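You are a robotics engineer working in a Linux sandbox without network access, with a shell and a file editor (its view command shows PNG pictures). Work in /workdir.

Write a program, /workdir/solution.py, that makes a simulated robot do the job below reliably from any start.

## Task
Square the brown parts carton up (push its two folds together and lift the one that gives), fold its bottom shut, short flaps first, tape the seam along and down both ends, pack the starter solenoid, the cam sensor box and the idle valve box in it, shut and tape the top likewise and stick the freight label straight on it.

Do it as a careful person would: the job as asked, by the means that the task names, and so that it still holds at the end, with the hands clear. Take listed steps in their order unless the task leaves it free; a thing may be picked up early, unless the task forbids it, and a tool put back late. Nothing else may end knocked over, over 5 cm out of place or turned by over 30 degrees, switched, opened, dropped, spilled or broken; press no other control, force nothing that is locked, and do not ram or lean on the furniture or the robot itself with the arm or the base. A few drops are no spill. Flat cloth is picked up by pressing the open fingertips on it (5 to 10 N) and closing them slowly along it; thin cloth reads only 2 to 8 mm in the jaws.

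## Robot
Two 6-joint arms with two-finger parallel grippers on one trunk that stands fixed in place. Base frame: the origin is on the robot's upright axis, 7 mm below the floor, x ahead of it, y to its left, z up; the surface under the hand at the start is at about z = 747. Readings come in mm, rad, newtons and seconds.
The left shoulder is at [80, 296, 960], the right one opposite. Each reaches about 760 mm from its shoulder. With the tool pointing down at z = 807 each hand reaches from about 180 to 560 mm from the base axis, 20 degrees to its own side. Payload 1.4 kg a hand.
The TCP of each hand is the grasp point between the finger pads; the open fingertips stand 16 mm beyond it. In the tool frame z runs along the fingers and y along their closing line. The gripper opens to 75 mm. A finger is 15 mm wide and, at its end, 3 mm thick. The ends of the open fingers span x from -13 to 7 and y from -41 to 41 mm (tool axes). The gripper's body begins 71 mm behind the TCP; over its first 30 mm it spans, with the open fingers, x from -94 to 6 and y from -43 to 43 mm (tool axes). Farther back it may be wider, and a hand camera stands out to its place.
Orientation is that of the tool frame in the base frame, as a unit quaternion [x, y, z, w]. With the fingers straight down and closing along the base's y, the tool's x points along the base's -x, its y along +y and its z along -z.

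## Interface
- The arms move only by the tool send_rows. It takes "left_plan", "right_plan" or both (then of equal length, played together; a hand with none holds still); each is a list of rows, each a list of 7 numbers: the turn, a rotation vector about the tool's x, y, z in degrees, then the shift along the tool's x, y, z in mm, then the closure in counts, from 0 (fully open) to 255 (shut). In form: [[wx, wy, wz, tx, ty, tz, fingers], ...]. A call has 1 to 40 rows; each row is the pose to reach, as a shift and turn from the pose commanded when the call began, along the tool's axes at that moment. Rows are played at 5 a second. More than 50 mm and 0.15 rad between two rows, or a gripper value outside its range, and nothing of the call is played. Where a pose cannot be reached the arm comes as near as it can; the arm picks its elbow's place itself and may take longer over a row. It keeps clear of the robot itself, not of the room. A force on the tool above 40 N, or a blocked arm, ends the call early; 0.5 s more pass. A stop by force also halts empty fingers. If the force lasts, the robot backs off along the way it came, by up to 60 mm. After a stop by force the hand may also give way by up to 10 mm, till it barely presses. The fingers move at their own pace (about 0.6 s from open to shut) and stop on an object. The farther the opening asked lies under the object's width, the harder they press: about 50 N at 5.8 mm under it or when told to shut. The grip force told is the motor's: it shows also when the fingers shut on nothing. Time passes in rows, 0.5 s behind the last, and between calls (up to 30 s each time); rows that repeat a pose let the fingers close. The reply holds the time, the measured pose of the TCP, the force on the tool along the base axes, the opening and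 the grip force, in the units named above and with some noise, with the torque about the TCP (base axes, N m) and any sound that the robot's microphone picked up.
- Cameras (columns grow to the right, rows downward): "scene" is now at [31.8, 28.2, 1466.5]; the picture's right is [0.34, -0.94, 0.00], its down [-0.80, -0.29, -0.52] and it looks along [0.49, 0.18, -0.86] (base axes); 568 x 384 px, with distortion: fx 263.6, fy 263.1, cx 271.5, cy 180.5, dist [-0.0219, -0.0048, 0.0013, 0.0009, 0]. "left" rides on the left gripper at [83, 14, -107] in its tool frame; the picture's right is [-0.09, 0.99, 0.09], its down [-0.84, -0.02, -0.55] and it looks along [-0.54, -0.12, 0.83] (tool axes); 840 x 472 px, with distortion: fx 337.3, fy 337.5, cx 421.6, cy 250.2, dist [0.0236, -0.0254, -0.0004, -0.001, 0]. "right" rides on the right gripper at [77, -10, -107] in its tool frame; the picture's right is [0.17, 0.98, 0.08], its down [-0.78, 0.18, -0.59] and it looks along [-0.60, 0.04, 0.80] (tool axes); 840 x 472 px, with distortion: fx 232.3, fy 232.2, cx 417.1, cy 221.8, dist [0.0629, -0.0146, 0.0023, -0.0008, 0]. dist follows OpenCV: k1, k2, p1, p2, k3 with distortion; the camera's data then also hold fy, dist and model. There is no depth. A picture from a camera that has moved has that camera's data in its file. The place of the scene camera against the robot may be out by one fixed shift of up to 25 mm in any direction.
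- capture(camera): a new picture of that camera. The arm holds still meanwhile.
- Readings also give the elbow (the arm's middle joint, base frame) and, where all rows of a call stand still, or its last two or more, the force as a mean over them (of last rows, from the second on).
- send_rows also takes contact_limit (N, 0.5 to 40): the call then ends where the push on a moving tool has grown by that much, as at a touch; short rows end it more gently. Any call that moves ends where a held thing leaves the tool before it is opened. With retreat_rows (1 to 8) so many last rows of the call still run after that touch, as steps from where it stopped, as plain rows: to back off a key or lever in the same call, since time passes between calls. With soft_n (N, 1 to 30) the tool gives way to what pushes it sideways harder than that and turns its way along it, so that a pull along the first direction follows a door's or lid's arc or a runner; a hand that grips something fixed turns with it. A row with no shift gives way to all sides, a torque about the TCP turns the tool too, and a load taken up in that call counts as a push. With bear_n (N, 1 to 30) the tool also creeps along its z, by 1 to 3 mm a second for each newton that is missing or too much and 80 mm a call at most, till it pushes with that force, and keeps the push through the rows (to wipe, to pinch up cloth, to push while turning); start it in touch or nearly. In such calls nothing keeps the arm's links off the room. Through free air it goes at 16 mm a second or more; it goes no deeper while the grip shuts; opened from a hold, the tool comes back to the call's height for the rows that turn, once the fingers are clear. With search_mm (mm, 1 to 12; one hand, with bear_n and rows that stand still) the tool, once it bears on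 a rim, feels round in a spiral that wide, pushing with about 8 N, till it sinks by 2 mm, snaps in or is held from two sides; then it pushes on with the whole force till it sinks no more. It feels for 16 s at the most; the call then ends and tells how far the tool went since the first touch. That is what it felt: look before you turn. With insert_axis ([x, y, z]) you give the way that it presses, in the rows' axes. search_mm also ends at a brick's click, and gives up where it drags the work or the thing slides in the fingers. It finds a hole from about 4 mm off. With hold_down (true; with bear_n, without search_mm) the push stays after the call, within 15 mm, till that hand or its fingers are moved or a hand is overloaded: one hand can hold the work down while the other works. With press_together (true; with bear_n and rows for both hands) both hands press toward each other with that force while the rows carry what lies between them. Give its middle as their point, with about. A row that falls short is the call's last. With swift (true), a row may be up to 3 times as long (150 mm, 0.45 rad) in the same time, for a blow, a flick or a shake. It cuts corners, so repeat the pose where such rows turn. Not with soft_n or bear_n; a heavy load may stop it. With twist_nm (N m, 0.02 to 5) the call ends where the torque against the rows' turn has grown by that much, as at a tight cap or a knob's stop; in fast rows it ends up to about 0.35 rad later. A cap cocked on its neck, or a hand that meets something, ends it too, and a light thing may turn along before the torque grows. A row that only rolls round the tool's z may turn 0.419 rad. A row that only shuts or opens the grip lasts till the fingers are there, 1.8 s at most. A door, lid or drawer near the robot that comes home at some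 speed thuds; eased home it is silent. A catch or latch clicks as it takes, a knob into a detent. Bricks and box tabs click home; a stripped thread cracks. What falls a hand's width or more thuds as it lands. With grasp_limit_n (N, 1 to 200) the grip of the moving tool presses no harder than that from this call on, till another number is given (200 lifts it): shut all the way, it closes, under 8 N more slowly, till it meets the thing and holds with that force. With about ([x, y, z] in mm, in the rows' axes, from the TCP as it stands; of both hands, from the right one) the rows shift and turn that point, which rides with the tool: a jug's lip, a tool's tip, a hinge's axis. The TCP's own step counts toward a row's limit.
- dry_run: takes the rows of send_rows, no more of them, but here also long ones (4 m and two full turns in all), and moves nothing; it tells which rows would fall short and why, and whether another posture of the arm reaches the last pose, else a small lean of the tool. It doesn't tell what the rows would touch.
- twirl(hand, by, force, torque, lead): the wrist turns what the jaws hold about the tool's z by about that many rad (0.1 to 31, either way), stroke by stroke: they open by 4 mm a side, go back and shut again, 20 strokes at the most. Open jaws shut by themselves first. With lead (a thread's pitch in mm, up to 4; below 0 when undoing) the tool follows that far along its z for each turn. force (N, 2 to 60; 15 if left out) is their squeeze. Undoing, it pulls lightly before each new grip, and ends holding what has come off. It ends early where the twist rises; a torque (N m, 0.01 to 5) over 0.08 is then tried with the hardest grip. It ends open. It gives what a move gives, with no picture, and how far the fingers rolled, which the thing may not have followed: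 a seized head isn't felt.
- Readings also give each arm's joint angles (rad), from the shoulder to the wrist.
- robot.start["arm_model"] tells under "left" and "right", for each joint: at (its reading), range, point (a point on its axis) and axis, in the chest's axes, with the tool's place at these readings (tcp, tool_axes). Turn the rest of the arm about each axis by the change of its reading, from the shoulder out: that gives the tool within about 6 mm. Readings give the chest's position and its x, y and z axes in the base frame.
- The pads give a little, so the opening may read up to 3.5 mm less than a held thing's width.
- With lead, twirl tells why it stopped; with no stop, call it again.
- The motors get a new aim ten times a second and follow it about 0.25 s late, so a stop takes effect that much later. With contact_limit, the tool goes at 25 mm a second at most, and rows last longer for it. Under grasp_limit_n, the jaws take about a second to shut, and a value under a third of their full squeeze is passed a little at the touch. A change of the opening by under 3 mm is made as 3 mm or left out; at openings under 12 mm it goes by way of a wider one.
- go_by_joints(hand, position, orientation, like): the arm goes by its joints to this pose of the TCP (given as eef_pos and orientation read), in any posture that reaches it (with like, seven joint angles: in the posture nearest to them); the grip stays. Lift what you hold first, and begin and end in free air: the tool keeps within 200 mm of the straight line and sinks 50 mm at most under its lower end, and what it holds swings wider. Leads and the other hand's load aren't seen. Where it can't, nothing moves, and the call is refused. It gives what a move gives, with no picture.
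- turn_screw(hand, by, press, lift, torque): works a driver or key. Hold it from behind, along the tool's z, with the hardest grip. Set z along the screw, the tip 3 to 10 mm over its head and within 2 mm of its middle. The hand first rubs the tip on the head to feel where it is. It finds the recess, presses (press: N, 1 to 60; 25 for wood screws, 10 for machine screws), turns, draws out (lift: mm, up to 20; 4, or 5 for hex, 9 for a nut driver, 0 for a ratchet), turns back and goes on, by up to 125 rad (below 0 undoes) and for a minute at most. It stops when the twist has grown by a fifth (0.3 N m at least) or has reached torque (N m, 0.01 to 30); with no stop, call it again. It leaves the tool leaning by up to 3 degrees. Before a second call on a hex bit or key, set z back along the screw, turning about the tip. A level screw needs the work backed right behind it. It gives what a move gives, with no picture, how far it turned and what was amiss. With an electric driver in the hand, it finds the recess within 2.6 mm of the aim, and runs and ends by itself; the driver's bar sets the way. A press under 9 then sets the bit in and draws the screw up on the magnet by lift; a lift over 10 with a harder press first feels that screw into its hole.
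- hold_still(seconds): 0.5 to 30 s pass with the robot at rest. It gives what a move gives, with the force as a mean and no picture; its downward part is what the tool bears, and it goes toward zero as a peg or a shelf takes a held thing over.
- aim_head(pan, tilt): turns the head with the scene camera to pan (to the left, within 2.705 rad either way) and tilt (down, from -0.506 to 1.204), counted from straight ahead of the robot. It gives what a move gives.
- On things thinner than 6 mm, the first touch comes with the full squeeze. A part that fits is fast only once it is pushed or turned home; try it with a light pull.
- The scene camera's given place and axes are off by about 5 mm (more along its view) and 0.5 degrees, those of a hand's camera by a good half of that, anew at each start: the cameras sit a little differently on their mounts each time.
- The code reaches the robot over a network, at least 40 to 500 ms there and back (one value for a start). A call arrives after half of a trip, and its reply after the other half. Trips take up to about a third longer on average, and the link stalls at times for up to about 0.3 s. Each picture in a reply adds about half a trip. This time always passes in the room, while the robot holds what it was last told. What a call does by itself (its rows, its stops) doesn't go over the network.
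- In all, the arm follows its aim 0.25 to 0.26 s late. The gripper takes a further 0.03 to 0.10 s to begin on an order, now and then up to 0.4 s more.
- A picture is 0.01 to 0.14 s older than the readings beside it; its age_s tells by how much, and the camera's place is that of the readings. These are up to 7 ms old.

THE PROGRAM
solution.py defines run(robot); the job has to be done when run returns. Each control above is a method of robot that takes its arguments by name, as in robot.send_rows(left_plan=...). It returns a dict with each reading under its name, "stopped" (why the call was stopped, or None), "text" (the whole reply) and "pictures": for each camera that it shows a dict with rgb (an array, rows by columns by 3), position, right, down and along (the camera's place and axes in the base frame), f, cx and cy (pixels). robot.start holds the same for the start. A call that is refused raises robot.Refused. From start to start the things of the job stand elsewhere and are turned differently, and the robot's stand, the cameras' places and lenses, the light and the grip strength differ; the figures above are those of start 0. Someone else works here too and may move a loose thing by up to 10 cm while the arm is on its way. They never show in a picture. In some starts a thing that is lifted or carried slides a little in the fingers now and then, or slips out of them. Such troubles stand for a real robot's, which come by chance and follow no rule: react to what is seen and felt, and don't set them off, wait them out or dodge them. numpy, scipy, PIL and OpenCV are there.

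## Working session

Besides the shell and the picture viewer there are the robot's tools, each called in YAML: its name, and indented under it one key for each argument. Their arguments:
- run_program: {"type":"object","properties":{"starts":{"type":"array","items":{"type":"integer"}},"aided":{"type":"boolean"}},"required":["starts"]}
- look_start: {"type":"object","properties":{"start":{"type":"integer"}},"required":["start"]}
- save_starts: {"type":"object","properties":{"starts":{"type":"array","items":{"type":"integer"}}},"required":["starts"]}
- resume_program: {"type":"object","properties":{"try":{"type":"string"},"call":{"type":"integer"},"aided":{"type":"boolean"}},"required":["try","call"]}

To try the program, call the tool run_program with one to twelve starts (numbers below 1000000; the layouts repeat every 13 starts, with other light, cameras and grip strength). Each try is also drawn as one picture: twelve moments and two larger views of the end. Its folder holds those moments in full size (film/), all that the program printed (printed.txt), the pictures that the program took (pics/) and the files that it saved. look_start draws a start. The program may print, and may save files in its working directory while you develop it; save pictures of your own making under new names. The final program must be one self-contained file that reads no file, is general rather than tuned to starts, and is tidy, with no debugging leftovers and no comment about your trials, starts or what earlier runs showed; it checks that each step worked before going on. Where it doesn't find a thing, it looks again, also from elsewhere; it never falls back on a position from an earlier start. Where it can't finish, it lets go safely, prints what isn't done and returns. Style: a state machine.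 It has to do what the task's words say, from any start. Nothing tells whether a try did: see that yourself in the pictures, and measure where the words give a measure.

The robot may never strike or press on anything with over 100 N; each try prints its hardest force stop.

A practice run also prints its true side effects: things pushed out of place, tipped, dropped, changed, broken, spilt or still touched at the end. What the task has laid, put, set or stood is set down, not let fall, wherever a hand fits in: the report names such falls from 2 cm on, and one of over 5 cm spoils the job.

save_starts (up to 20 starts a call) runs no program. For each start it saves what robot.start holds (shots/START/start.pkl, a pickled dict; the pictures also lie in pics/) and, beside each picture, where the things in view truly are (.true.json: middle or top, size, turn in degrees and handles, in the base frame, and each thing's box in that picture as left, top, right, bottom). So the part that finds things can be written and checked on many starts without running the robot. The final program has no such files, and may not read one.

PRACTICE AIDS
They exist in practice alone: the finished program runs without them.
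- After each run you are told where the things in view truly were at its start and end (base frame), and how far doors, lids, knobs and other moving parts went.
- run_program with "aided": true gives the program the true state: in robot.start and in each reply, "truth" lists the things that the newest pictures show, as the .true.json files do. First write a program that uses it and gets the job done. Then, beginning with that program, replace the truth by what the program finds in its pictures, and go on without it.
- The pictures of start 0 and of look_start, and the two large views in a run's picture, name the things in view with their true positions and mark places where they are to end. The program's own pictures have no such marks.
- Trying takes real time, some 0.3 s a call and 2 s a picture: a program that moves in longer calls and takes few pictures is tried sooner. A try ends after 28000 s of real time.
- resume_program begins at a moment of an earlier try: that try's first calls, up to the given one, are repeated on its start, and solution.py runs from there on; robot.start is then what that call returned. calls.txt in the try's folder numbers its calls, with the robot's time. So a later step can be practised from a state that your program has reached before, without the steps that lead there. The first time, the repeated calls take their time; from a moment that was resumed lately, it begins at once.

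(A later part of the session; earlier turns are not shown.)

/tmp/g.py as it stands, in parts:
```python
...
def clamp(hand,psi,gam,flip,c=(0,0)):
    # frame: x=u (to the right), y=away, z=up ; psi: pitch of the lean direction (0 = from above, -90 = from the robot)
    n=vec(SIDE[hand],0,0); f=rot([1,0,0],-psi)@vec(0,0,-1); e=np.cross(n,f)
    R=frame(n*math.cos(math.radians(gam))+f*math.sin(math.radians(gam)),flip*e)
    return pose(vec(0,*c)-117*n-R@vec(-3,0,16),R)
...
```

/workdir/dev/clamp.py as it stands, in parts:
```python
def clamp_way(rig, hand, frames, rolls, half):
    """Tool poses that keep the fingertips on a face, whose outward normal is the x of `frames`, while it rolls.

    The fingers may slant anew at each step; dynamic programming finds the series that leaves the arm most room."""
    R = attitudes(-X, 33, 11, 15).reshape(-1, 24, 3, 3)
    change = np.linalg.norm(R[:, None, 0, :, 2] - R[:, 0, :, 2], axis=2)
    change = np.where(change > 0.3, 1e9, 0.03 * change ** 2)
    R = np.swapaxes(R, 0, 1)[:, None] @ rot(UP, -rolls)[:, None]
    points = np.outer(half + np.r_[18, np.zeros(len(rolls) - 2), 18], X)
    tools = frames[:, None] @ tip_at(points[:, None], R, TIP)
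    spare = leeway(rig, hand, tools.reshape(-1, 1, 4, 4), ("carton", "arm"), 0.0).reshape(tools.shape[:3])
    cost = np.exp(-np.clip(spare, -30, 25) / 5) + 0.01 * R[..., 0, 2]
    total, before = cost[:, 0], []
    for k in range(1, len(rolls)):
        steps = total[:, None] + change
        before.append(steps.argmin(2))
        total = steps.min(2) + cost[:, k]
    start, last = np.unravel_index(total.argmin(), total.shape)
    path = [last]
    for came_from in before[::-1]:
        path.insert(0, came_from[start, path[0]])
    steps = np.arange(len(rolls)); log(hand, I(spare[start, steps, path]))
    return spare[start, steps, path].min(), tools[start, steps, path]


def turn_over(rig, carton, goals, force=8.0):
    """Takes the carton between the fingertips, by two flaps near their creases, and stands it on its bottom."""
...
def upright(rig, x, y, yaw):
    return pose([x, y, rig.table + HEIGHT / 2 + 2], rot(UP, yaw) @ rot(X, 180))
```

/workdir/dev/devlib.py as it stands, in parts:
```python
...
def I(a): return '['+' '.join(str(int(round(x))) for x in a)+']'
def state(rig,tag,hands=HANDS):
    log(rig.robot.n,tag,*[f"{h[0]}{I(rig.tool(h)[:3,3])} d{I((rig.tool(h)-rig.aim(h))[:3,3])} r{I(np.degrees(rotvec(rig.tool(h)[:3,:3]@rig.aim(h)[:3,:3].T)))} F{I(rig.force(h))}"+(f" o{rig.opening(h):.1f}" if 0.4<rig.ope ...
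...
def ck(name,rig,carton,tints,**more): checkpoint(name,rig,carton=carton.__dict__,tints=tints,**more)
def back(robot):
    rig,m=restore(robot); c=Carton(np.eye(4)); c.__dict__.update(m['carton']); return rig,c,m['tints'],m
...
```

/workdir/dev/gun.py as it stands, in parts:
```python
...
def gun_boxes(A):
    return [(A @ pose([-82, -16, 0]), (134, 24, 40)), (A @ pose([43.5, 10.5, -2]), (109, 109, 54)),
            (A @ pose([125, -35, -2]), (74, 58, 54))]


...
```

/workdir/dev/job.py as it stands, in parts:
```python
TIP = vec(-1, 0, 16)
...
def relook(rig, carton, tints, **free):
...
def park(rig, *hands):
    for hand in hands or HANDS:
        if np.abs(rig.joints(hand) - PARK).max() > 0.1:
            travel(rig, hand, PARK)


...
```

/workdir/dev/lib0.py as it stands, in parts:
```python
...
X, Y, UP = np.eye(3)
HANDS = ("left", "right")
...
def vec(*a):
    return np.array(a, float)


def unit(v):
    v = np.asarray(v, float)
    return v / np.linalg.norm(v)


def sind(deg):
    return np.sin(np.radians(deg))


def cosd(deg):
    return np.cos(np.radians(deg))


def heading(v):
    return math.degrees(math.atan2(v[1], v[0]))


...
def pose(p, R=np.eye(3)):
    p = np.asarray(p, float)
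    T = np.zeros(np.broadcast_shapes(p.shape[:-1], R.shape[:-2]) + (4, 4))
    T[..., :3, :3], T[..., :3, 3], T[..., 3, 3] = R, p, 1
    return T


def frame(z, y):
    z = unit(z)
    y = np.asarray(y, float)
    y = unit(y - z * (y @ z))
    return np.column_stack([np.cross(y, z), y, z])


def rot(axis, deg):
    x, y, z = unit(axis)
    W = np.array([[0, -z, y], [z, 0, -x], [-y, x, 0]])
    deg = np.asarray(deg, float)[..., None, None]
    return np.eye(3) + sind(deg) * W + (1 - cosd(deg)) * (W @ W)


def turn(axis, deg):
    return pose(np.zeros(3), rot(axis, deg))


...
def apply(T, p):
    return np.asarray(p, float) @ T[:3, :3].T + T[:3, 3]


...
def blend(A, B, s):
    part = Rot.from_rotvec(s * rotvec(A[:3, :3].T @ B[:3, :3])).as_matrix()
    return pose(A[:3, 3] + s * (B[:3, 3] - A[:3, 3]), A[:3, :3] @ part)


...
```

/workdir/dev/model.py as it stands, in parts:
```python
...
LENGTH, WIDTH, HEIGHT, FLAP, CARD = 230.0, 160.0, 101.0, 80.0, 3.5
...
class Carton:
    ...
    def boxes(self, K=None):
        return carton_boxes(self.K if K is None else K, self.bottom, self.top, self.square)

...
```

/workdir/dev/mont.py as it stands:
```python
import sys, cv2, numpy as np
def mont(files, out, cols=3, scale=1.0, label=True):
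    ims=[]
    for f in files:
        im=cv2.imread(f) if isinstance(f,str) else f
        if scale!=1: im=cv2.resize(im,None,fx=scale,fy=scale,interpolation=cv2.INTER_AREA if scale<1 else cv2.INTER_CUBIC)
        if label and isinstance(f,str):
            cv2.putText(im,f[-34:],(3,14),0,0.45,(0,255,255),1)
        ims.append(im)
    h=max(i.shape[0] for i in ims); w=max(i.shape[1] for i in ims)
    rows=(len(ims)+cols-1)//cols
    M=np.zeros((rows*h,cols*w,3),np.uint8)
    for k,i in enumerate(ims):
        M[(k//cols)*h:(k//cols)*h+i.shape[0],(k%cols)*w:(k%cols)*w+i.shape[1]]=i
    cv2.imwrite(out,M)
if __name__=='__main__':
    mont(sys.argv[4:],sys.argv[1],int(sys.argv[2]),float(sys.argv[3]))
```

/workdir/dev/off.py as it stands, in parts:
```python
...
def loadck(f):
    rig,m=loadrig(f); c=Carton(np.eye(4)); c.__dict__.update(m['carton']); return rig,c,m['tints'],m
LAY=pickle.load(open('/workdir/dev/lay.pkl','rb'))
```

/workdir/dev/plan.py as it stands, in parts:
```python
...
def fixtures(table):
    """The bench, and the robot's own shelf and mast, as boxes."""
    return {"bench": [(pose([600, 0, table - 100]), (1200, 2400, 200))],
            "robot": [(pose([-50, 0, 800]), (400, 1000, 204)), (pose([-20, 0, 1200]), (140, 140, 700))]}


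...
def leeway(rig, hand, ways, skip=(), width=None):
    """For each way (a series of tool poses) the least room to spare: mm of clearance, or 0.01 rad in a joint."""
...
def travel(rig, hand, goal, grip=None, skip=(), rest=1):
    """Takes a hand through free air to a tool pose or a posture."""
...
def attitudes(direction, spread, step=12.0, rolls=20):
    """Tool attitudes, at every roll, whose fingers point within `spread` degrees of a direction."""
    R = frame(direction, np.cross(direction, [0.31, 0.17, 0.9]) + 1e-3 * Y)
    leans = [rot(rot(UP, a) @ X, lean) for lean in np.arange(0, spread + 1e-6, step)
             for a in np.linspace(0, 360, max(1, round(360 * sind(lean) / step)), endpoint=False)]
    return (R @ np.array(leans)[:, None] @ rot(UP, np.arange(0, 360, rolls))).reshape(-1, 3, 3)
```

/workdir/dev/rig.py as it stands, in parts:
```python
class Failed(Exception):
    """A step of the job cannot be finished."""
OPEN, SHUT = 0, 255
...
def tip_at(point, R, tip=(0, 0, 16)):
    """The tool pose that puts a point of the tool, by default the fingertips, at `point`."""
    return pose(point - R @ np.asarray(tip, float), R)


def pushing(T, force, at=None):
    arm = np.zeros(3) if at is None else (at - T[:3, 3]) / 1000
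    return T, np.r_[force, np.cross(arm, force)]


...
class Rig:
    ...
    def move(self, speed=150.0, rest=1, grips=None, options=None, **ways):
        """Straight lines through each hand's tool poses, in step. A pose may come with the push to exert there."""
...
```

```bash
cd /workdir/dev; cat devlib.py off.py fake.py build.py; for f in e10 e12 e16 e28 e32 e25; do echo "## $f"; cat $f.py; done
```

```text
import pickle, base64, copy
np.set_printoptions(precision=1,suppress=True,linewidth=170)
class Spy:
    """counts calls, keeps the newest truth"""
    def __init__(s,robot,n=0):
        s.r=robot; s.n=n; s.start=robot.start; s.Refused=robot.Refused; s.truth={}; s.fresh=set(); s.eat(robot.start); s.pics=[]
    def eat(s,r):
        s.fresh=set()
        for t in r.get('truth') or []:
            k=t['name'].replace('brown parts carton ','').replace('brown parts ',''); s.truth[k]=t; s.fresh.add(k)
    def __getattr__(s,name):
        def f(**k):
            r=getattr(s.r,name)(**k); s.n+=1; s.eat(r)
            if r.get('stopped'): log('STOP',s.n,r['stopped'])
            if name!='dry_run':
                ex=[l for l in r['text'].split('\n') if not l.startswith(('left_','right_','chest','head pan','clock','taken','stops so far','stopped in','heard: rip','heard: snap')) and 'joints allow' not in l]
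                if ex: log('NOTE',s.n,ex)
            return r
        return f
def log(*a):
    with open('log.txt','a') as f: print(*a,file=f)
def angles(sp):
    ab=lambda k:''.join(w[0] for w in k.split()[:2])
    c=sp.truth.get('carton') if 'carton' in sp.fresh else None
    w=[(180-sp.truth[k]['now'] if k[0]=='b' else sp.truth[k]['now']) for k in sorted(sp.fresh) if k.endswith('wall')]
    return (f"W={w[-1]:.1f} " if w else '')+' '.join(f"{ab(k)}={sp.truth[k]['now']:.0f}" for k in sorted(sp.fresh,key=lambda k:k.split()[::-1]) if k.endswith('flap') and abs(sp.truth[k]['now'])>1.5)+(f" |{vec(*c['centre']).astype(int)} y{c['yaw']:.0f} t{c['tilt']}" if c else '')
def checkpoint(name,rig,**more):
    r=copy.copy(rig); r.robot=None; r.reading={k:v for k,v in r.reading.items() if k!='pictures'}
    pickle.dump(dict(n=rig.robot.n,rig={**r.__dict__,'arms':{h:a.__dict__ for h,a in r.arms.items()}},more=more,truth=rig.robot.truth),open(f'ck_{name}.pkl','wb')); log('checkpoint',name,rig.robot.n)
def restore(robot):
    d=pickle.loads(base64.b64decode(CK)); rig=Rig.__new__(Rig); rig.__dict__.update(d['rig']); rig.robot=Spy(robot,d['n']); globals()['RIG']=rig; rig.robot.truth={**d['truth'],**rig.robot.truth}
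    for h in HANDS:
        a=Arm.__new__(Arm); a.load=np.zeros(6); a.lead=np.zeros(6); a.take(); a.__dict__.update(d['rig']['arms'][h]); rig.arms[h]=a
    if not getattr(rig,'room',None):
        rig.room=fixtures(rig.table)
        for k,t in rig.robot.truth.items():
            if 'size' in t and 'centre' in t and k not in ('carton','freight label'): rig.room[k]=[(pose(vec(*t['centre'])+[11,-2,2],rot(UP,t['yaw'])),t['size'])]
        rig.room['leaflet']=[(pose([760,-260,850]),(60,420,260))]
    return rig,d['more']
def snap(rig,name,cam='scene'):
    v=rig.look(cam); cv2.imwrite(f's_{rig.robot.n:03d}_{name}.png',v.rgb[...,::-1]); pickle.dump({k:x for k,x in v.__dict__.items() if k!='rgb'},open(f's_{rig.robot.n:03d}_{name}.pkl','wb')); return v
def I(a): return '['+' '.join(str(int(round(x))) for x in a)+']'
def state(rig,tag,hands=HANDS):
    log(rig.robot.n,tag,*[f"{h[0]}{I(rig.tool(h)[:3,3])} d{I((rig.tool(h)-rig.aim(h))[:3,3])} r{I(np.degrees(rotvec(rig.tool(h)[:3,:3]@rig.aim(h)[:3,:3].T)))} F{I(rig.force(h))}"+(f" o{rig.opening(h):.1f}" if 0.4<rig.opening(h)<74 else '') for h in hands],angles(rig.robot))
def viewpose(rig,hand,target,dist,along=(0,0,-1),floor=None):
    mount=rig.arms[hand].mount[:3,3]; best=None; along=unit(along)
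    B=frame(along,[0.3,1,0.1]); q0=rig.joints(hand)
    for t in (0,8,16,24,32,42):
        for a in range(0,360,45) if t else (0,):
            d=B@rot(UP,a)@rot([1,0,0],t)@UP
            for r in range(0,360,15):
                R=frame(d,B[:,1])@rot(UP,r)@rot([0,1,0],17)
                T=pose(target-dist*d-R@mount,R); q,m=rig.arms[hand].joints(T)
                if m>0.08 and apply(T,[0,0,16])[2]>(floor or rig.table+80):
                    s=t-10*min(m,.4)+2*np.abs(q-q0).max()
                    if best is None or s<best[0]: best=(s,T)
    return best[1]
def run(robot):
    import traceback
    try: main(robot)
    except Exception as e: log(' < '.join(f'{f.name}:{f.line[:70]}' for f in traceback.extract_tb(e.__traceback__)[:0:-1]),repr(e))
def overlay(view,solids,scale=2,col=(0,255,255)):
    im=cv2.resize(view.rgb[...,::-1],None,fx=scale,fy=scale,interpolation=cv2.INTER_CUBIC)
    for p in view.project(np.concatenate(solids)[:,0]): cv2.circle(im,tuple(np.round((p+.5)*scale-.5).astype(int).tolist()),0,col,-1)
    return im
def ck(name,rig,carton,tints,**more): checkpoint(name,rig,carton=carton.__dict__,tints=tints,**more)
def back(robot):
    rig,m=restore(robot); c=Carton(np.eye(4)); c.__dict__.update(m['carton']); return rig,c,m['tints'],m
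def true_gun(rig):
    rig.look(); t=rig.robot.truth['red tape gun']; return pose([t['centre'][0]+13,t['centre'][1],rig.table+29],rot(UP,t['yaw']))
def setarm(rig,h,key,grip=None):
    T,load=key; a=rig.arms[h]; q=a.joints(T)[0]; a.lead=a.lead_for(q,load); a.load=load; a.command=fk(h,q+a.lead)
    if grip is not None: a.grip=grip
import os
for _f in [p for p in 'lib0 vis0 rig calib model plan see job gun clamp pack top label find devlib'.split() if os.path.exists(f'/workdir/dev/{p}.py')]: exec(compile(open(f'/workdir/dev/{_f}.py').read(),f'/workdir/dev/{_f}.py','exec'))
import json,glob,sys,os,time
sys.path.insert(0,'/workdir/dev')
from mont import mont
os.system('rm -f /tmp/m.jpg')
def loadpic(f):
    d=json.load(open(f[:-4]+'.json')); d['rgb']=cv2.imread(f)[...,::-1]; return d
def load(f): return View(loadpic(f))
def loadsnap(f):
    v=View.__new__(View); v.__dict__.update(pickle.load(open(f[:-4]+'.pkl','rb'))); v.rgb=cv2.imread(f)[...,::-1].copy(); return v
def loadrig(f):
    global CK
    class R: start={}; Refused=None
    CK=base64.b64encode(open(f,'rb').read()); return restore(R)
def loadck(f):
    rig,m=loadrig(f); c=Carton(np.eye(4)); c.__dict__.update(m['carton']); return rig,c,m['tints'],m
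LAY=pickle.load(open('/workdir/dev/lay.pkl','rb'))
"""dry run of solution.py on an ideal robot: catches crashes and unreachable poses"""
import os,pickle,sys
G={'__name__':'s'}; exec(compile(open('/workdir/solution.py').read(),'/workdir/solution.py','exec'),G); globals().update(G)
os.makedirs('/tmp/fake',exist_ok=True); os.chdir('/tmp/fake'); os.system('rm -f *; touch log.txt')
class Fake:
    class Refused(Exception): pass
    def __init__(s):
        d=pickle.loads(base64.b64decode(CK)); s.start=pickle.load(open('/workdir/shots/8/start.pkl','rb')); s.T={h:d['rig']['arms'][h]['command'] for h in HANDS}; s.o={h:75 for h in HANDS}; s.rows=0
    def rep(s,**k):
        r=dict(stopped=None,text='heard: rip',clock=s.rows/5); rig=G.get('RIG'); T={h:fk(h,ik(h,s.T[h])[0]-rig.arms[h].lead) for h in HANDS}
        for h in HANDS: r.update({h+'_eef_pos':T[h][:3,3],h+'_orientation':Rot.from_matrix(T[h][:3,:3]).as_quat(),h+'_ft_force':[0,9,0],h+'_moment':[0,0,0],h+'_opening':s.o[h],h+'_grip_force':0})
        return r
    hold_still=aim_head=rep
    def capture(s,camera): return dict(pictures=s.start['pictures'],text='clock')
    def send_rows(s,**k):
        for h in HANDS:
            T0=s.T[h]
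            for r in k.get(h+'_plan',[]):
                T=T0@small_pose(np.r_[r[3:6],r[:3]]); D=inv(s.T[h])@T
                assert np.linalg.norm(D[:3,3])<50 and np.linalg.norm(rotvec(D[:3,:3]))<.15,'row too long'
                s.T[h]=T; s.o[h]=max(21,75*(1-r[6]/255))
        s.rows+=3+len(k.get('left_plan') or k['right_plan']); return s.rep()
G['state']=lambda *a,**k:None
G['fit_carton']=lambda maps,c,**k:(c,1.0)
f=Fake(); run(f); t=open('log.txt').read(); print('fake:',t.strip()[-700:],f.rows/5,'s')
import sys,base64,os,pickle
# build.py experiment.py [checkpoint.pkl]
parts=[p for p in 'lib0 vis0 rig calib model plan see job gun clamp pack top label find'.split() if os.path.exists(f'/workdir/dev/{p}.py')]
src='\n\n'.join(open(f'/workdir/dev/{p}.py').read() for p in parts+['devlib'])
if len(sys.argv)>2:
    b=open(sys.argv[2],'rb').read(); src+='\nCK=%r\n'%base64.b64encode(b).decode(); print('call',pickle.loads(b)['n'])
open('/workdir/solution.py','w').write(src+'\n\n'+'\n'.join(open(f).read() for f in sys.argv[1].split(',')))
## e10
TIP=vec(-1,0,16)
def main(robot):
    rig=Rig(Spy(robot))
    rig.swing(left=PARK,right=PARK); rig.robot.aim_head(pan=-0.1,tilt=1.05); m=calibrate(rig); log({h:(len(x),round(max(x),1)) for h,x in m.items()},rig.table)
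    p,sh,card,bench=find_flat_carton(snap(rig,'flat'),rig.table); log(p,sh); checkpoint('cal',rig,p=p,card=card,bench=bench)
    C=pose([*p[:2],rig.table],rot(UP,p[2]))@pose([-115,0,0])   # origin at left fold
    u,v=C[:3,0],C[:3,1]; P=lambda a,b,c:apply(C,[a,b,c])
    def tilt(deg): return frame(rot(v,deg)@-UP,-u)   # + : fingers point toward -u
    rig.swing(grips=dict(left=SHUT,right=SHUT),left=tip_at(P(-12,0,100),tilt(-30)),right=tip_at(P(400,0,100),tilt(0)))
    rig.move(left=pushing(tip_at(P(-12,0,0),tilt(-33)),-1*UP),right=tip_at(P(402,0,-2),tilt(0)),rest=2)
    def fold(th): return P(230+160*math.cos(math.radians(th))+1,0,160*math.sin(math.radians(th))+3)
    def keys(th,F,down=2):
        a=P(-3,0,0); d=unit(fold(th)-a); s=min(9+th*0.15,18)
        return pushing(tip_at(a,tilt(-min(42,max(33,th-70)))),F*u*(d@u)-down*UP,a),pushing(tip_at(fold(th),tilt(-min(25,max(0,th-30)*0.35)),(0,3+s*0.2,16-s)),-F*d,fold(th))
    def go(*K,left=True):
        k=[keys(*x) for x in K]
        rig.move(speed=80,right=[x[1] for x in k],**(dict(left=[x[0] for x in k]) if left else {}))
    go((2,4),(6,6),(6,24),(10,22),(15,18),(22,13),(30,9)); state(rig,30)
    go((45,6),(60,5),(75,4),(90,4),(100,4),(110,4)); state(rig,110)
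    rig.move(left=tip_at(P(-90,0,110),tilt(-42)))
    go((125,4),(140,4),left=False); rig.robot.hold_still(seconds=3)
    go(*[(th,0) for th in (140,125,110,95,80,65)],left=False)
    rig.swing(left=PARK,right=PARK); vw=snap(rig,'sq')
    p,sh=fit_outline([(vw,likeness(vw,card,bench))],lambda p:box_edges(carton_boxes(lying(rig.table,*p),square=p[3])),np.r_[p,90],(20,20,5,10)); state(rig,(p,sh),[])
    checkpoint('sq',rig,p=p,card=card,bench=bench)
    A=lying(rig.table,*p)@turn(X,-90); u=A[:3,0]
    rig.room['carton']=carton_boxes(A@turn(X,90))
    def rep(tag):
        rig.look(); t=rig.robot.truth
        log(tag,*[I(apply(inv(A)@rig.tool(h),TIP)) for h in HANDS],[t[h+' wall']['centre'][2] if h+' wall' in rig.robot.fresh else None for h in HANDS],I(rig.force('left')),I(rig.force('right')),angles(rig.robot))
    for grip,gam,tw in ((SHUT,30,0),):
        def T(h,up=0,out=0):
            n=SIDE[h]*u; R=frame(n*cosd(gam)-UP*sind(gam),np.cross(n,-UP))@rot(UP,-tw*SIDE[h]); return tip_at(A[:3,3]-(117+out)*n+up*UP,R,TIP)
        for h in HANDS: travel(rig,h,T(h,0,15),grip)
        for up,F in ((0,0),(0,4),(-15,4),(15,4),(0,4)):
            rig.move(speed=40,**{h:pushing(T(h,up),F*SIDE[h]*u,apply(T(h,up),TIP)) for h in HANDS},rest=2); rep((up,F))
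        rig.move(speed=60,**{h:[T(h),T(h,0,15)] for h in HANDS})
## e12
def main(robot):
    rig,m=restore(robot)
    v=rig.look(); d=pickle.loads(base64.b64decode(CK))
    c=Carton(lying(rig.table,394,-124,-95.2,86),86); rig.room['carton']=c.boxes()
    col=lambda p:np.median(chroma(v.sample(p)).reshape(-1,2),0)
    tints=(col(level_grid(340,440,-170,-70,rig.table+164,4)),col(level_grid(300,500,-380,-300,rig.table,4)))
    relook(rig,c,tints,square=5)
    goals=[pose([440,-110,rig.table+HEIGHT/2+FLAP],rot(UP,y)) for y in (90,105,120,135)]
    for k in range(2):
        if not nudge(rig,c,goals): break
        relook(rig,c,tints,square=5)
    ck('slid',rig,c,tints)
    h=carry(rig,c,goals,1)
    travel(rig,h,PARK); relook(rig,c,tints,square=5); ck('stand',rig,c,tints)
## e16
def main(robot):
    rig,c,tints,m=back(robot)
    tuck(rig,c,1,0); relook(rig,c,tints,square=3)
    bend(rig,c,1,[2]); relook(rig,c,tints,square=3)
    tuck(rig,c,1,2); relook(rig,c,tints,square=3); ck('short',rig,c,tints)
## e28
def main(robot):
    rig,c,tints,m=back(robot); del rig.room['leaflet']
    h=carry(rig,c,[pose([495,-110,c.K[2,3]],rot(UP,145))],1,lift=25); park(rig); relook(rig,c,tints)
    for s in (3,1):
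        bend(rig,c,1,[s],(78,70,62)); relook(rig,c,tints,bottom=(0,5,0,5))
    A=true_gun(rig); del rig.room['red tape gun']; rig.room['gun']=gun_boxes(A)
    B=pose(A[:3,3]+[-30,-20,0],rot(UP,48))
    move_gun(rig,A,B); park(rig); B2=true_gun(rig)
    if heading(B2[:3,0])<0: B2=B
    G,_=gun_way(rig,[B2],1,(8,)); lift_gun(rig,B2,G); rig.move(right=pose(80*UP)@B2@G,rest=3); snap(rig,'held','right')
    S=seam(rig,c,1)
    travel(rig,'right',gun_keys(S,G,FIRST_END)[0][0])
    travel(rig,'left',flap_hold(S,45,85,0)[0],OPEN,rest=0)
    for z,w,f in ((45,75,2),(25,64,8),(0,50,16)):
        rig.move(speed=60,rest=2,grips=dict(left=closure(w)),left=flap_hold(S,45,z,f)); rig.look('left'); state(rig,z,['left'])
    c.bottom[:]=90; rig.room['carton']=c.boxes()
    def rep(tag):
        snap(rig,'t'); A=inv(S)@rig.tool('right')@inv(G)
        log(rig.robot.n,tag,I(apply(A,ROLLER)),'F',I(rig.force('right')@S[:3,:3]+4.4*UP),'L',I(apply(inv(S)@rig.tool('left'),TIP)),angles(rig.robot))
    rig.move(speed=60,right=gun_keys(S,G,FIRST_END)); rep('first')
    rig.move(speed=60,right=gun_keys(S,G,ALONG_SEAM[:1]),left=flap_hold(S,90,3,10))
    rig.move(speed=100,left=[flap_hold(S,100,15,0),flap_hold(S,130,70,0)]); park(rig,'left')
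    rig.move(speed=60,right=gun_keys(S,G,ALONG_SEAM[1:])); rep('along')
    T,sp=steadying(rig,S,G); log('steady',sp,I(apply(inv(S)@T,TIP)),T[:3,2])
    travel(rig,'left',pose(35*UP)@T,SHUT); rig.move(speed=80,left=[T,pushing(T,-16*UP,apply(T,TIP))]); rep('steady')
    ck('steady',rig,c,tints,A=A,B=B2,G=G,S=S,T=T)
    for ks in (LAST_END[:3],LAST_END[3:4],LAST_END[4:5],LAST_END[5:]):
        rig.move(speed=60,rest=2,right=gun_keys(S,G,ks),left=[pushing(T,-16*UP-0.5*k[3]*S[:3,0],apply(T,TIP)) for k in ks]); rep(ks[-1])
    rig.move(speed=80,right=gun_keys(S,G,[(180,70,55,0,0)])); rep('cut')
    rig.move(left=[T,pose(35*UP)@T]); park(rig,'left')
    travel(rig,'right',pose(50*UP)@B2@G); drop_gun(rig,B2,G); park(rig); relook(rig,c,tints)
    ck('taped',rig,c,tints,A=A,B=B2,G=G,S=S)
## e32
def main(robot):
    rig,c,tints,m=back(robot); S,G,B2,A=m['S'],m['G'],m['B'],m['A']; rig.robot.n=205
    G0=G; st=Stroke(rig,S,G); st.hold=flap_hold(S,45,0)
    setarm(rig,'right',st.key(-165,-55,15)); setarm(rig,'left',st.press(st.hold,16),closure(50))
    if hasattr(robot,'T'): robot.T={h:a.command for h,a in rig.arms.items()}
    st.G=G=pose(7*X)@G
    st.up_the_far_end(); st.along_the_seam(); st.down_the_near_end(); log('broken',st.broken)
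    travel(rig,'right',pose(50*UP)@B2@G0); drop_gun(rig,B2,G0)
    travel(rig,'right',viewpose(rig,'right',apply(S,[-135,0,-20]),300,S[:3,:3]@vec(.6,-.4,-.7)),OPEN,rest=3); snap(rig,'w','right')
    park(rig); relook(rig,c,tints)
    ck('taped',rig,c,tints,A=A,B=B2,G=G,S=S)
## e25
def main(robot):
    rig,c,tints,m=back(robot); c.square=90.
    turn_over(rig,c,[upright(rig,355,-112,0)]); relook(rig,c,tints); ck('up',rig,c,tints,**{k:m[k] for k in 'ABG'})
```

```bash
cd /workdir; cat >> dev/clamp.py <<'EOF'


def drag(rig, carton, goal, down=7.0):
    """Slides the shut carton over the bench by the open fingertips on its top."""
    R = np.array([rot(UP, roll) @ rot(Y, tilt) @ frame(-UP, Y) for roll in range(0, 360, 15) for tilt in range(-30, 31, 10)])
    tools = tip_at((HEIGHT / 2 + 2) * UP, R, TIP)
    level = [pose(K[:3, 3], rot(UP, heading(K[:3, 0]))) for K in (carton.K, goal)]
    frames = np.array([blend(*level, s) for s in np.linspace(0, 1, 5)])
    ways = frames[None] @ tools[:, None]
    spare = {h: np.minimum(leeway(rig, h, ways, ("carton", "arm"), 75), 30) - 20 * R[:, 2, 2] - 20 for h in HANDS}
    hand = max(HANDS, key=lambda h: spare[h].max())
    if spare[hand].max() <= 0:
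        raise Failed("the carton's top is out of reach")
    way, up = ways[np.argmax(spare[hand])], pose(35 * UP); log('drag', hand, spare[hand].max(), way[0][:3, 2])
    ahead = 0.25 * (down + 1.5) * unit(goal[:3, 3] - carton.K[:3, 3])
    travel(rig, hand, up @ way[0], OPEN, rest=0)
    rig.move(speed=80, rest=2, **{hand: [way[0], pushing(way[0], -down * UP)]
                                  + [pushing(T, ahead - down * UP) for T in way[1:]]}); state(rig, 'dragged', [hand])
    rig.move(speed=80, **{hand: [way[-1], up @ way[-1]]})
    carton.K = goal
    rig.room["carton"] = carton.boxes()
    park(rig, hand)
EOF
cat > /tmp/t1.py <<'EOF'
exec(open('/workdir/dev/off.py').read())
os.chdir('/tmp')
rig,c,tints,m=loadck('/workdir/runs/056_start8/ck_taped.pkl')
print({k:[(I(T[:3,3]),I(s)) for T,s in v][:1] for k,v in rig.room.items()})
log=lambda *a:None
def test(K0,goal):
    point=vec(0,0,-HEIGHT/2-14); shares=np.r_[0,0,np.linspace(0,1,9),1,1]; axis=Y*np.sign(K0[1,1]); out=[]
    K = goal if goal[1, :3] @ axis > 0 else goal @ turn(UP, 180)
    A, B = (pose(apply(T, point), rot(UP, heading(T[:3, :3] @ axis))) for T in (K0, K))
    frames = np.array([blend(A, B, min(1, 2 * s)) for s in shares])
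    frames[2:-2, 2, 3] = rig.table + 16 + np.maximum(66 * cosd(180 * shares), -118 * cosd(180 * shares))[2:-2] + 122 * sind(180 * shares[2:-2])
    for angle in (180,-180):
        out+=[round(clamp_way(rig,'left',frames,angle*shares,84)[0]),round(clamp_way(rig,'right',frames@turn(UP,180),-angle*shares,84)[0])]
    return out
for x,y,yaw in ((400,-150,180),(360,-120,180),(360,-160,180),(440,-150,170),(420,-120,165)):
    t=time.time(); print(x,y,yaw,test(pose([x,y,c.K[2,3]],rot(UP,yaw)),upright(rig,355,-112,0)),round(time.time()-t,1))
EOF
python3 /tmp/t1.py
```

```text
{'bench': [('[600 0 634]', '[1200 2400 200]')], 'robot': [('[-50 0 800]', '[400 1000 204]')], 'starter solenoid': [('[331 279 758]', '[97 50 46]')], 'cam sensor box': [('[320 146 754]', '[98 44 39]')], 'idle valve box': [('[423 136 759]', '[74 54 49]')], 'label feeder': [('[585 144 772]', '[120 118 75]')], 'carton': [('[406 -26 865]', '[4 160 101]')], 'gun': [('[410 -548 763]', '[134 24 40]')]}
400 -150 180 [26, 25, 25, 17] 0.5
360 -120 180 [26, 25, 18, 26] 0.5
360 -160 180 [28, 25, 25, 22] 0.5
440 -150 170 [18, 25, 27, 22] 0.5
420 -120 165 [9, 25, 13, 26] 0.5
```

```bash
cd /workdir; cat > dev/e33.py <<'EOF'
def main(robot):
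    rig,c,tints,m=back(robot); c.square=90.
    drag(rig,c,pose([390,-160,c.K[2,3]],rot(UP,180))); relook(rig,c,tints); ck('dragged',rig,c,tints,**{k:m[k] for k in 'ABG'})
    turn_over(rig,c,[upright(rig,355,-112,0)]); relook(rig,c,tints); ck('up',rig,c,tints,**{k:m[k] for k in 'ABG'})
EOF
./b dev/e33.py runs/056_start8/ck_taped.pkl
```

```text
call 235
fake: 1.0 
checkpoint dragged 240
left [24 31 31 49 54 61 49 60 58 57 49 32 31]
right [30 36 36 36 35 35 35 35 35 25 25 25 30]
180 [24, 25] [array([-0.9, -0.1, -0.4]), array([ 0.9, -0.1, -0.4])]
left [25 25 41 43 43 43 43 38 39 41 36 36 31]
right [19 15 31 49 38 36 34 34 33 33 33 33 34]
-180 [25, 15] [array([-0.9,  0.1, -0.4]), array([ 0.8, -0.2, -0.5])]
squeezed [0 0 0][0 9 0] [0 0 0][0 9 0] 
[2] [0 0 0][0 9 0] [0 0 0][0 9 0] 
[3, 4] [0 0 0][0 9 0] [0 0 0][0 9 0] 
[5, 6] [0 0 0][0 9 0] [0 0 0][0 9 0] 
[7, 8] [0 0 0][0 9 0] [0 0 0][0 9 0] 
[9, 10] [0 0 0][0 9 0] [0 0 0][0 9 0] 
[11] [0 0 0][0 9 0] [0 0 0][0 9 0] 
seen [355 -112 787] 0 moved [0 0 0] 90 [90 90 90 90] [0 0 0 0] 1.0 
checkpoint up 260 54.4 s
```

resume_program:
  try: "056_start8"
  call: 235
  aided: true

```text
start 8: the program ran to its end; ended at 555 s after 25 calls; force stops 0; side effects: none; picture: runs/057_start8/film.png
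truly, at the start (base frame, mm): brown parts carton middle [378.0, -123.0, 734.0], turned -96.0 degrees; starter solenoid middle [320.0, 281.0, 756.0], turned 68.0 degrees; brown parts carton inside top [334.0, -118.0, 816.0], turned -96.0 degrees; cam sensor box middle [309.0, 148.0, 752.0], turned 46.0 degrees; idle valve box middle [412.0, 137.0, 757.0], turned 110.0 degrees; freight label middle [549.0, 137.0, 808.0], turned -69.0 degrees; brown parts carton left wall middle [382.0, -88.0, 741.0], turned to 2.0 degrees (shut 90.0, open 0.0); brown parts carton front bottom flap middle [287.0, -113.0, 734.0], turned to 0.0 degrees (shut 90.0, open 0.0); brown parts carton left bottom flap middle [295.0, -79.0, 741.0], turned to 0.0 degrees (shut 90.0, open 0.0); brown parts carton back wall middle [362.0, -282.0, 744.0], turned to 178.0 degrees (shut 90.0, open 0.0); brown parts carton front top flap middle [469.0, -132.0, 734.0], turned to 0.0 degrees (shut 90.0, open 0.0); brown parts carton left top flap middle [469.0, -97.0, 741.0], turned to 0.0 degrees (shut 90.0, open 0.0); brown parts carton back bottom flap middle [271.0, -272.0, 744.0], turned to 0.0 degrees (shut 90.0, open 0.0); brown parts carton back top flap middle [453.0, -291.0, 744.0], turned to 0.0 degrees (shut 90.0, open 0.0); label feeder middle [574.0, 146.0, 770.0], turned -69.0 degrees; red tape gun middle [470.0, -464.0, 761.0], turned -20.0 degrees
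truly, at the end (base frame, mm): brown parts carton middle [427.0, -25.0, 851.0], turned -87.0 degrees; starter solenoid middle [320.0, 281.0, 756.0], turned 68.0 degrees; cam sensor box middle [309.0, 148.0, 752.0], turned 46.0 degrees; idle valve box middle [412.0, 138.0, 757.0], turned 109.0 degrees; freight label middle [549.0, 137.0, 808.0], turned -69.0 degrees; red tape gun middle [438.0, -470.0, 761.0], turned 46.0 degrees
truly, parts that move: brown parts carton left wall turns from 90 (shut) to 0 (open) degrees: 2 at the start, 2 to 89.8 on the way, 89.7 at the end; brown parts carton front bottom flap turns from 90 (shut) to 0 (open) degrees: 0 at the start, 0 to 90.3 on the way, 90.2 at the end; brown parts carton left bottom flap turns from 90 (shut) to 0 (open) degrees: 0 at the start, 0 to 90 on the way, 90 at the end; brown parts carton back wall turns from 90 (shut) to 0 (open) degrees: 178 at the start, 90.1 to 178 on the way, 90.3 at the end; brown parts carton front top flap turns from 90 (shut) to 0 (open) degrees: 0 at the start, 0 to 8 on the way, 1.3 at the end; brown parts carton left top flap turns from 90 (shut) to 0 (open) degrees: 0 at the start, 0 to 1.1 on the way, 0.9 at the end; brown parts carton back bottom flap turns from 90 (shut) to 0 (open) degrees: 0 at the start, 0 to 90.3 on the way, 90.2 at the end; brown parts carton back top flap turns from 90 (shut) to 0 (open) degrees: 0 at the start, 0 to 12.7 on the way, 1.4 at the end
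```

```bash
cd /workdir; ./last 3 0.9
```

```text
/workdir/runs/057_start8
drag right 28.79385241571817 [ 0.3 -0.  -0.9]
237 dragged r[389 -159 934] d[5 5 2] r[0 -1 0] F[3 3 7] W=89.9 bb=90 fb=90 rb=90 bt=8 |[396 -71 864] y174 t90
seen [401 -151 865] 173 moved [11 9 0] 90 [90 90 90 90] [0 0 0 0] 0.71  |[396 -68 864] y174 t90
checkpoint dragged 240
left [30 34 32 37 42 48 34 68 70 69 44 28 26]
right [34 33 33 33 34 34 35 35 35 25 25 25 30]
180 [26, 25] [array([-0.8, -0.4, -0.4]), array([ 0.9, -0.1, -0.4])]
left [25 25 35 36 38 40 43 38 39 41 36 36 31]
right [20 26 39 34 34 33 33 33 33 48 35 32 26]
-180 [25, 20] [array([-0.9,  0.1, -0.4]), array([ 0.8, -0.2, -0.5])]
squeezed [-3 -1 2][1 8 0] [0 1 0][0 -7 -1] W=89.9 bb=90 fb=90 lb=90 rb=90 ft=3 |[394 -68 864] y176 t90
[2] [-4 -1 1][0 9 0] [3 1 0][0 -8 0] W=89.9 bb=90 fb=90 rb=90 ft=2 |[397 -67 866] y177 t89
[3, 4] [5 -2 7][2 6 0] [-1 0 -2][-2 -7 0] W=89.8 bb=90 fb=90 lb=90 rb=90 bt=4 ft=2 |[423 -53 862] y-16 t92
[5, 6] [9 -1 9][1 9 0] [-1 0 4][-1 -10 1] W=89.8 bb=90 fb=90 lb=90 rb=90 bt=8 ft=2 |[405 -29 857] y-1 t90
[7, 8] [-3 -5 6][0 5 -1] [-1 6 4][0 -5 1] W=89.8 bb=90 fb=90 rb=90 bt=13 ft=4 |[394 -17 866] y4 t95
[9, 10] [-4 -9 26][0 6 2] [-1 3 4][-1 -5 1] W=89.8 bb=90 fb=90 lb=90 rb=90 bt=11 ft=8 |[414 -23 860] y7 t90
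[11] [-7 -6 10][-1 5 0] [-3 4 -1][0 -5 -2] W=89.8 bb=90 fb=90 rb=90 bt=9 ft=8 |[418 -22 851] y85 t86
seen [368 -116 787] 5 moved [13 -4 0] 90 [90 90 90 90] [0 0 0 0] 0.28  |[427 -25 851] y-87 t90
checkpoint up 260
```

View /tmp/m.jpg

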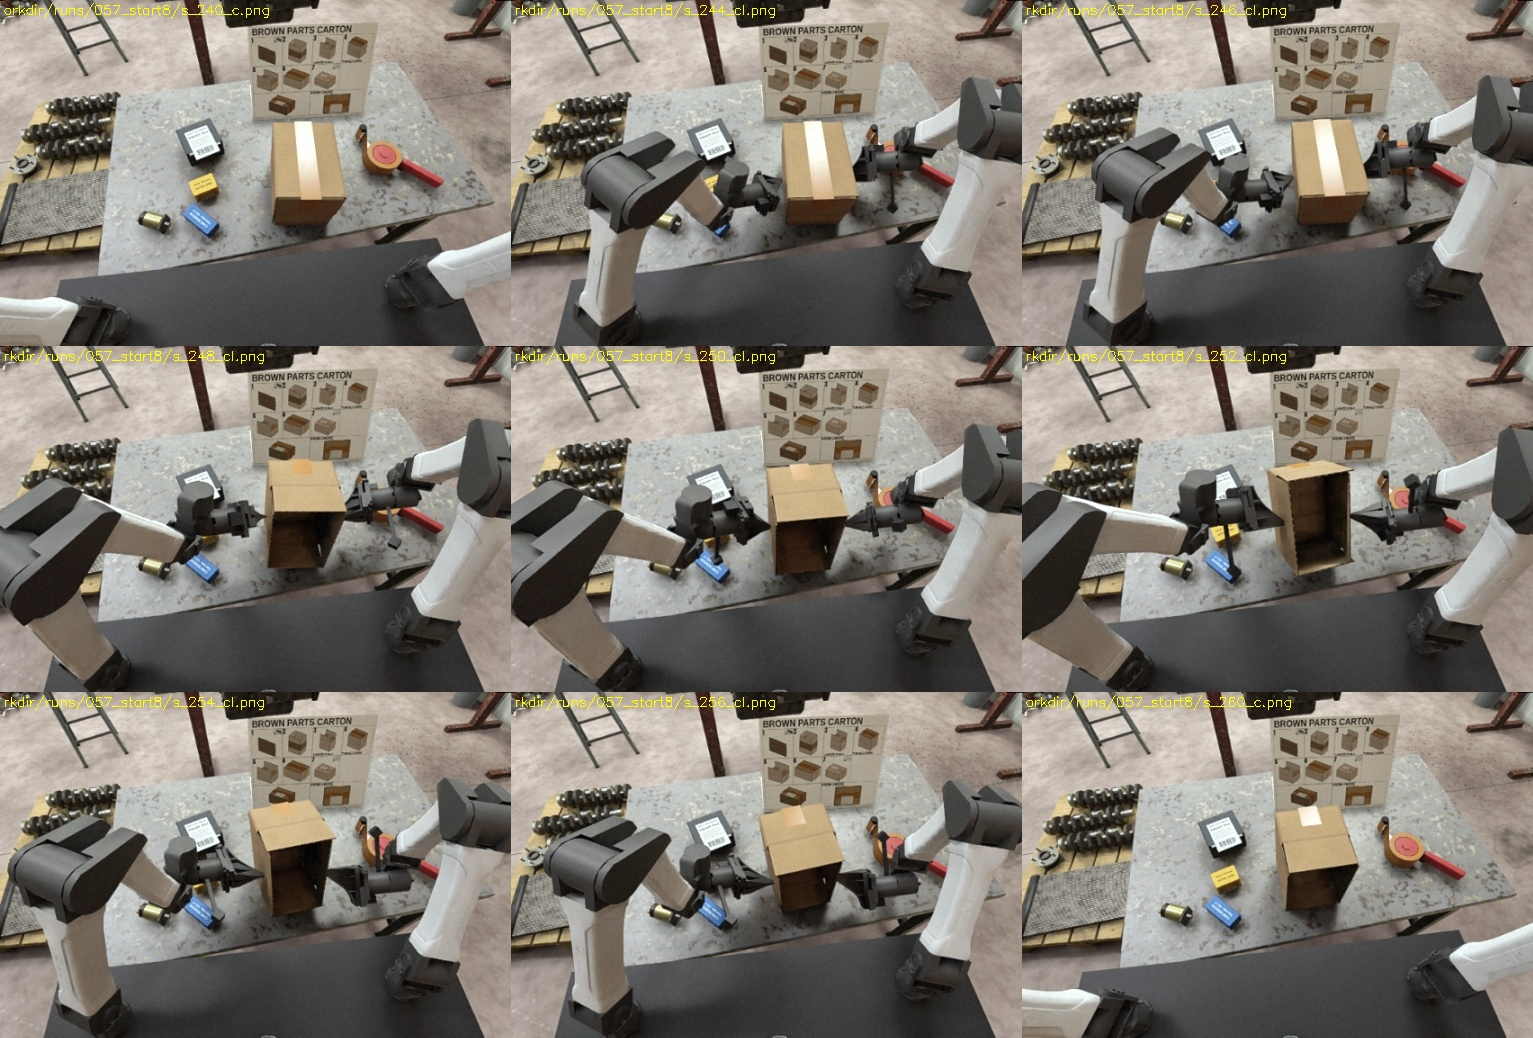

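```bash
cd /workdir; python3 - <<'EOF'
s=open('dev/clamp.py').read()
s=s.replace("R = attitudes(-X, 33, 11, 15).reshape(-1, 24, 3, 3)","R = attitudes(-X, 32, 8, 15).reshape(-1, 24, 3, 3)")
s=s.replace('''    spare = leeway(rig, hand, tools.reshape(-1, 1, 4, 4), ("carton", "arm"), 0.0).reshape(tools.shape[:3])
    cost = np.exp(-np.clip(spare, -30, 25) / 5) + 0.01 * R[..., 0, 2]
''','''    spare, pads_touch = np.full(tools.shape[:3], -60.0), np.abs(R[..., 0, 1]) < sind(6)
    spare[pads_touch] = np.maximum(leeway(rig, hand, tools[pads_touch][:, None], ("carton", "arm"), 0.0), -30)
    cost = np.exp(-np.minimum(spare, 25) / 5) + 0.01 * R[..., 0, 2]
''')
open('dev/clamp.py','w').write(s)
EOF
cat >> dev/off.py <<'EOF'
def layroom(rig,L,names=('starter solenoid','cam sensor box','idle valve box','label feeder','red tape gun')):
    rig.room=fixtures(rig.table)
    for k in names:
        t=LAY[L][k]; x,y=t['centre'][:2]
        if k=='red tape gun': rig.room['gun']=gun_boxes(pose([x+7,y,rig.table+29],rot(UP,t['yaw'])))
        else: rig.room[k]=[(pose([x+7,y,rig.table+t['size'][2]/2],rot(UP,t['yaw'])),t['size'])]
EOF
cat > /tmp/t1.py <<'EOF'
exec(open('/workdir/dev/off.py').read())
os.chdir('/tmp')
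rig,c,tints,m=loadck('/workdir/runs/056_start8/ck_taped.pkl')
log=lambda *a:None
def test(K0,goal,ang):
    point=vec(0,0,-HEIGHT/2+18); shares=np.r_[0,0,np.linspace(0,1,9),1,1]; axis=Y*np.sign(K0[1,1]); out=[]
    K = goal if goal[1, :3] @ axis > 0 else goal @ turn(UP, 180)
    A, B = (pose(apply(T, point), rot(UP, heading(T[:3, :3] @ axis))) for T in (K0, K))
    frames = np.array([blend(A, B, min(1, 2 * s)) for s in shares])
    frames[2:-2, 2, 3] = rig.table + 16 + np.maximum(98 * cosd(180 * shares), -86 * cosd(180 * shares))[2:-2] + 122 * sind(180 * shares[2:-2])
    for angle in (ang,-ang):
        out+=[(round(clamp_way(rig,'left',frames,angle*shares,84)[0]),round(clamp_way(rig,'right',frames@turn(UP,180),-angle*shares,84)[0]))]
    return out
for L in (8,9,7):
  layroom(rig,L)
  for x,y,yaw in ((400,-150,180),(360,-120,180),(360,-180,180),(420,-200,180),(420,-200,165),(480,-160,170)):
    print(L,x,y,yaw,[test(pose([x,y,c.K[2,3]],rot(UP,yaw)),upright(rig,x,y,yaw),a) for a in (180,150)])
EOF
python3 /tmp/t1.py
```

```text
8 400 -150 180 [[(11, -28), (13, -30)], [(19, -18), (13, -23)]]
8 360 -120 180 [[(13, -9), (12, -10)], [(11, -6), (15, -6)]]
8 360 -180 180 [[(19, -26), (16, -30)], [(20, -18), (23, -21)]]
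8 420 -200 180 [[(26, -30), (23, -30)], [(24, -30), (27, -30)]]
8 420 -200 165 [[(19, -11), (19, -11)], [(19, -6), (19, -4)]]
8 480 -160 170 [[(2, -16), (0, -16)], [(2, -16), (2, -14)]]Traceback (most recent call last):
  File "/tmp/t1.py", line 15, in <module>
    layroom(rig,L)
    ~~~~~~~^^^^^^^
  File "<string>", line 22, in layroom
KeyError: 'red tape gun'
```

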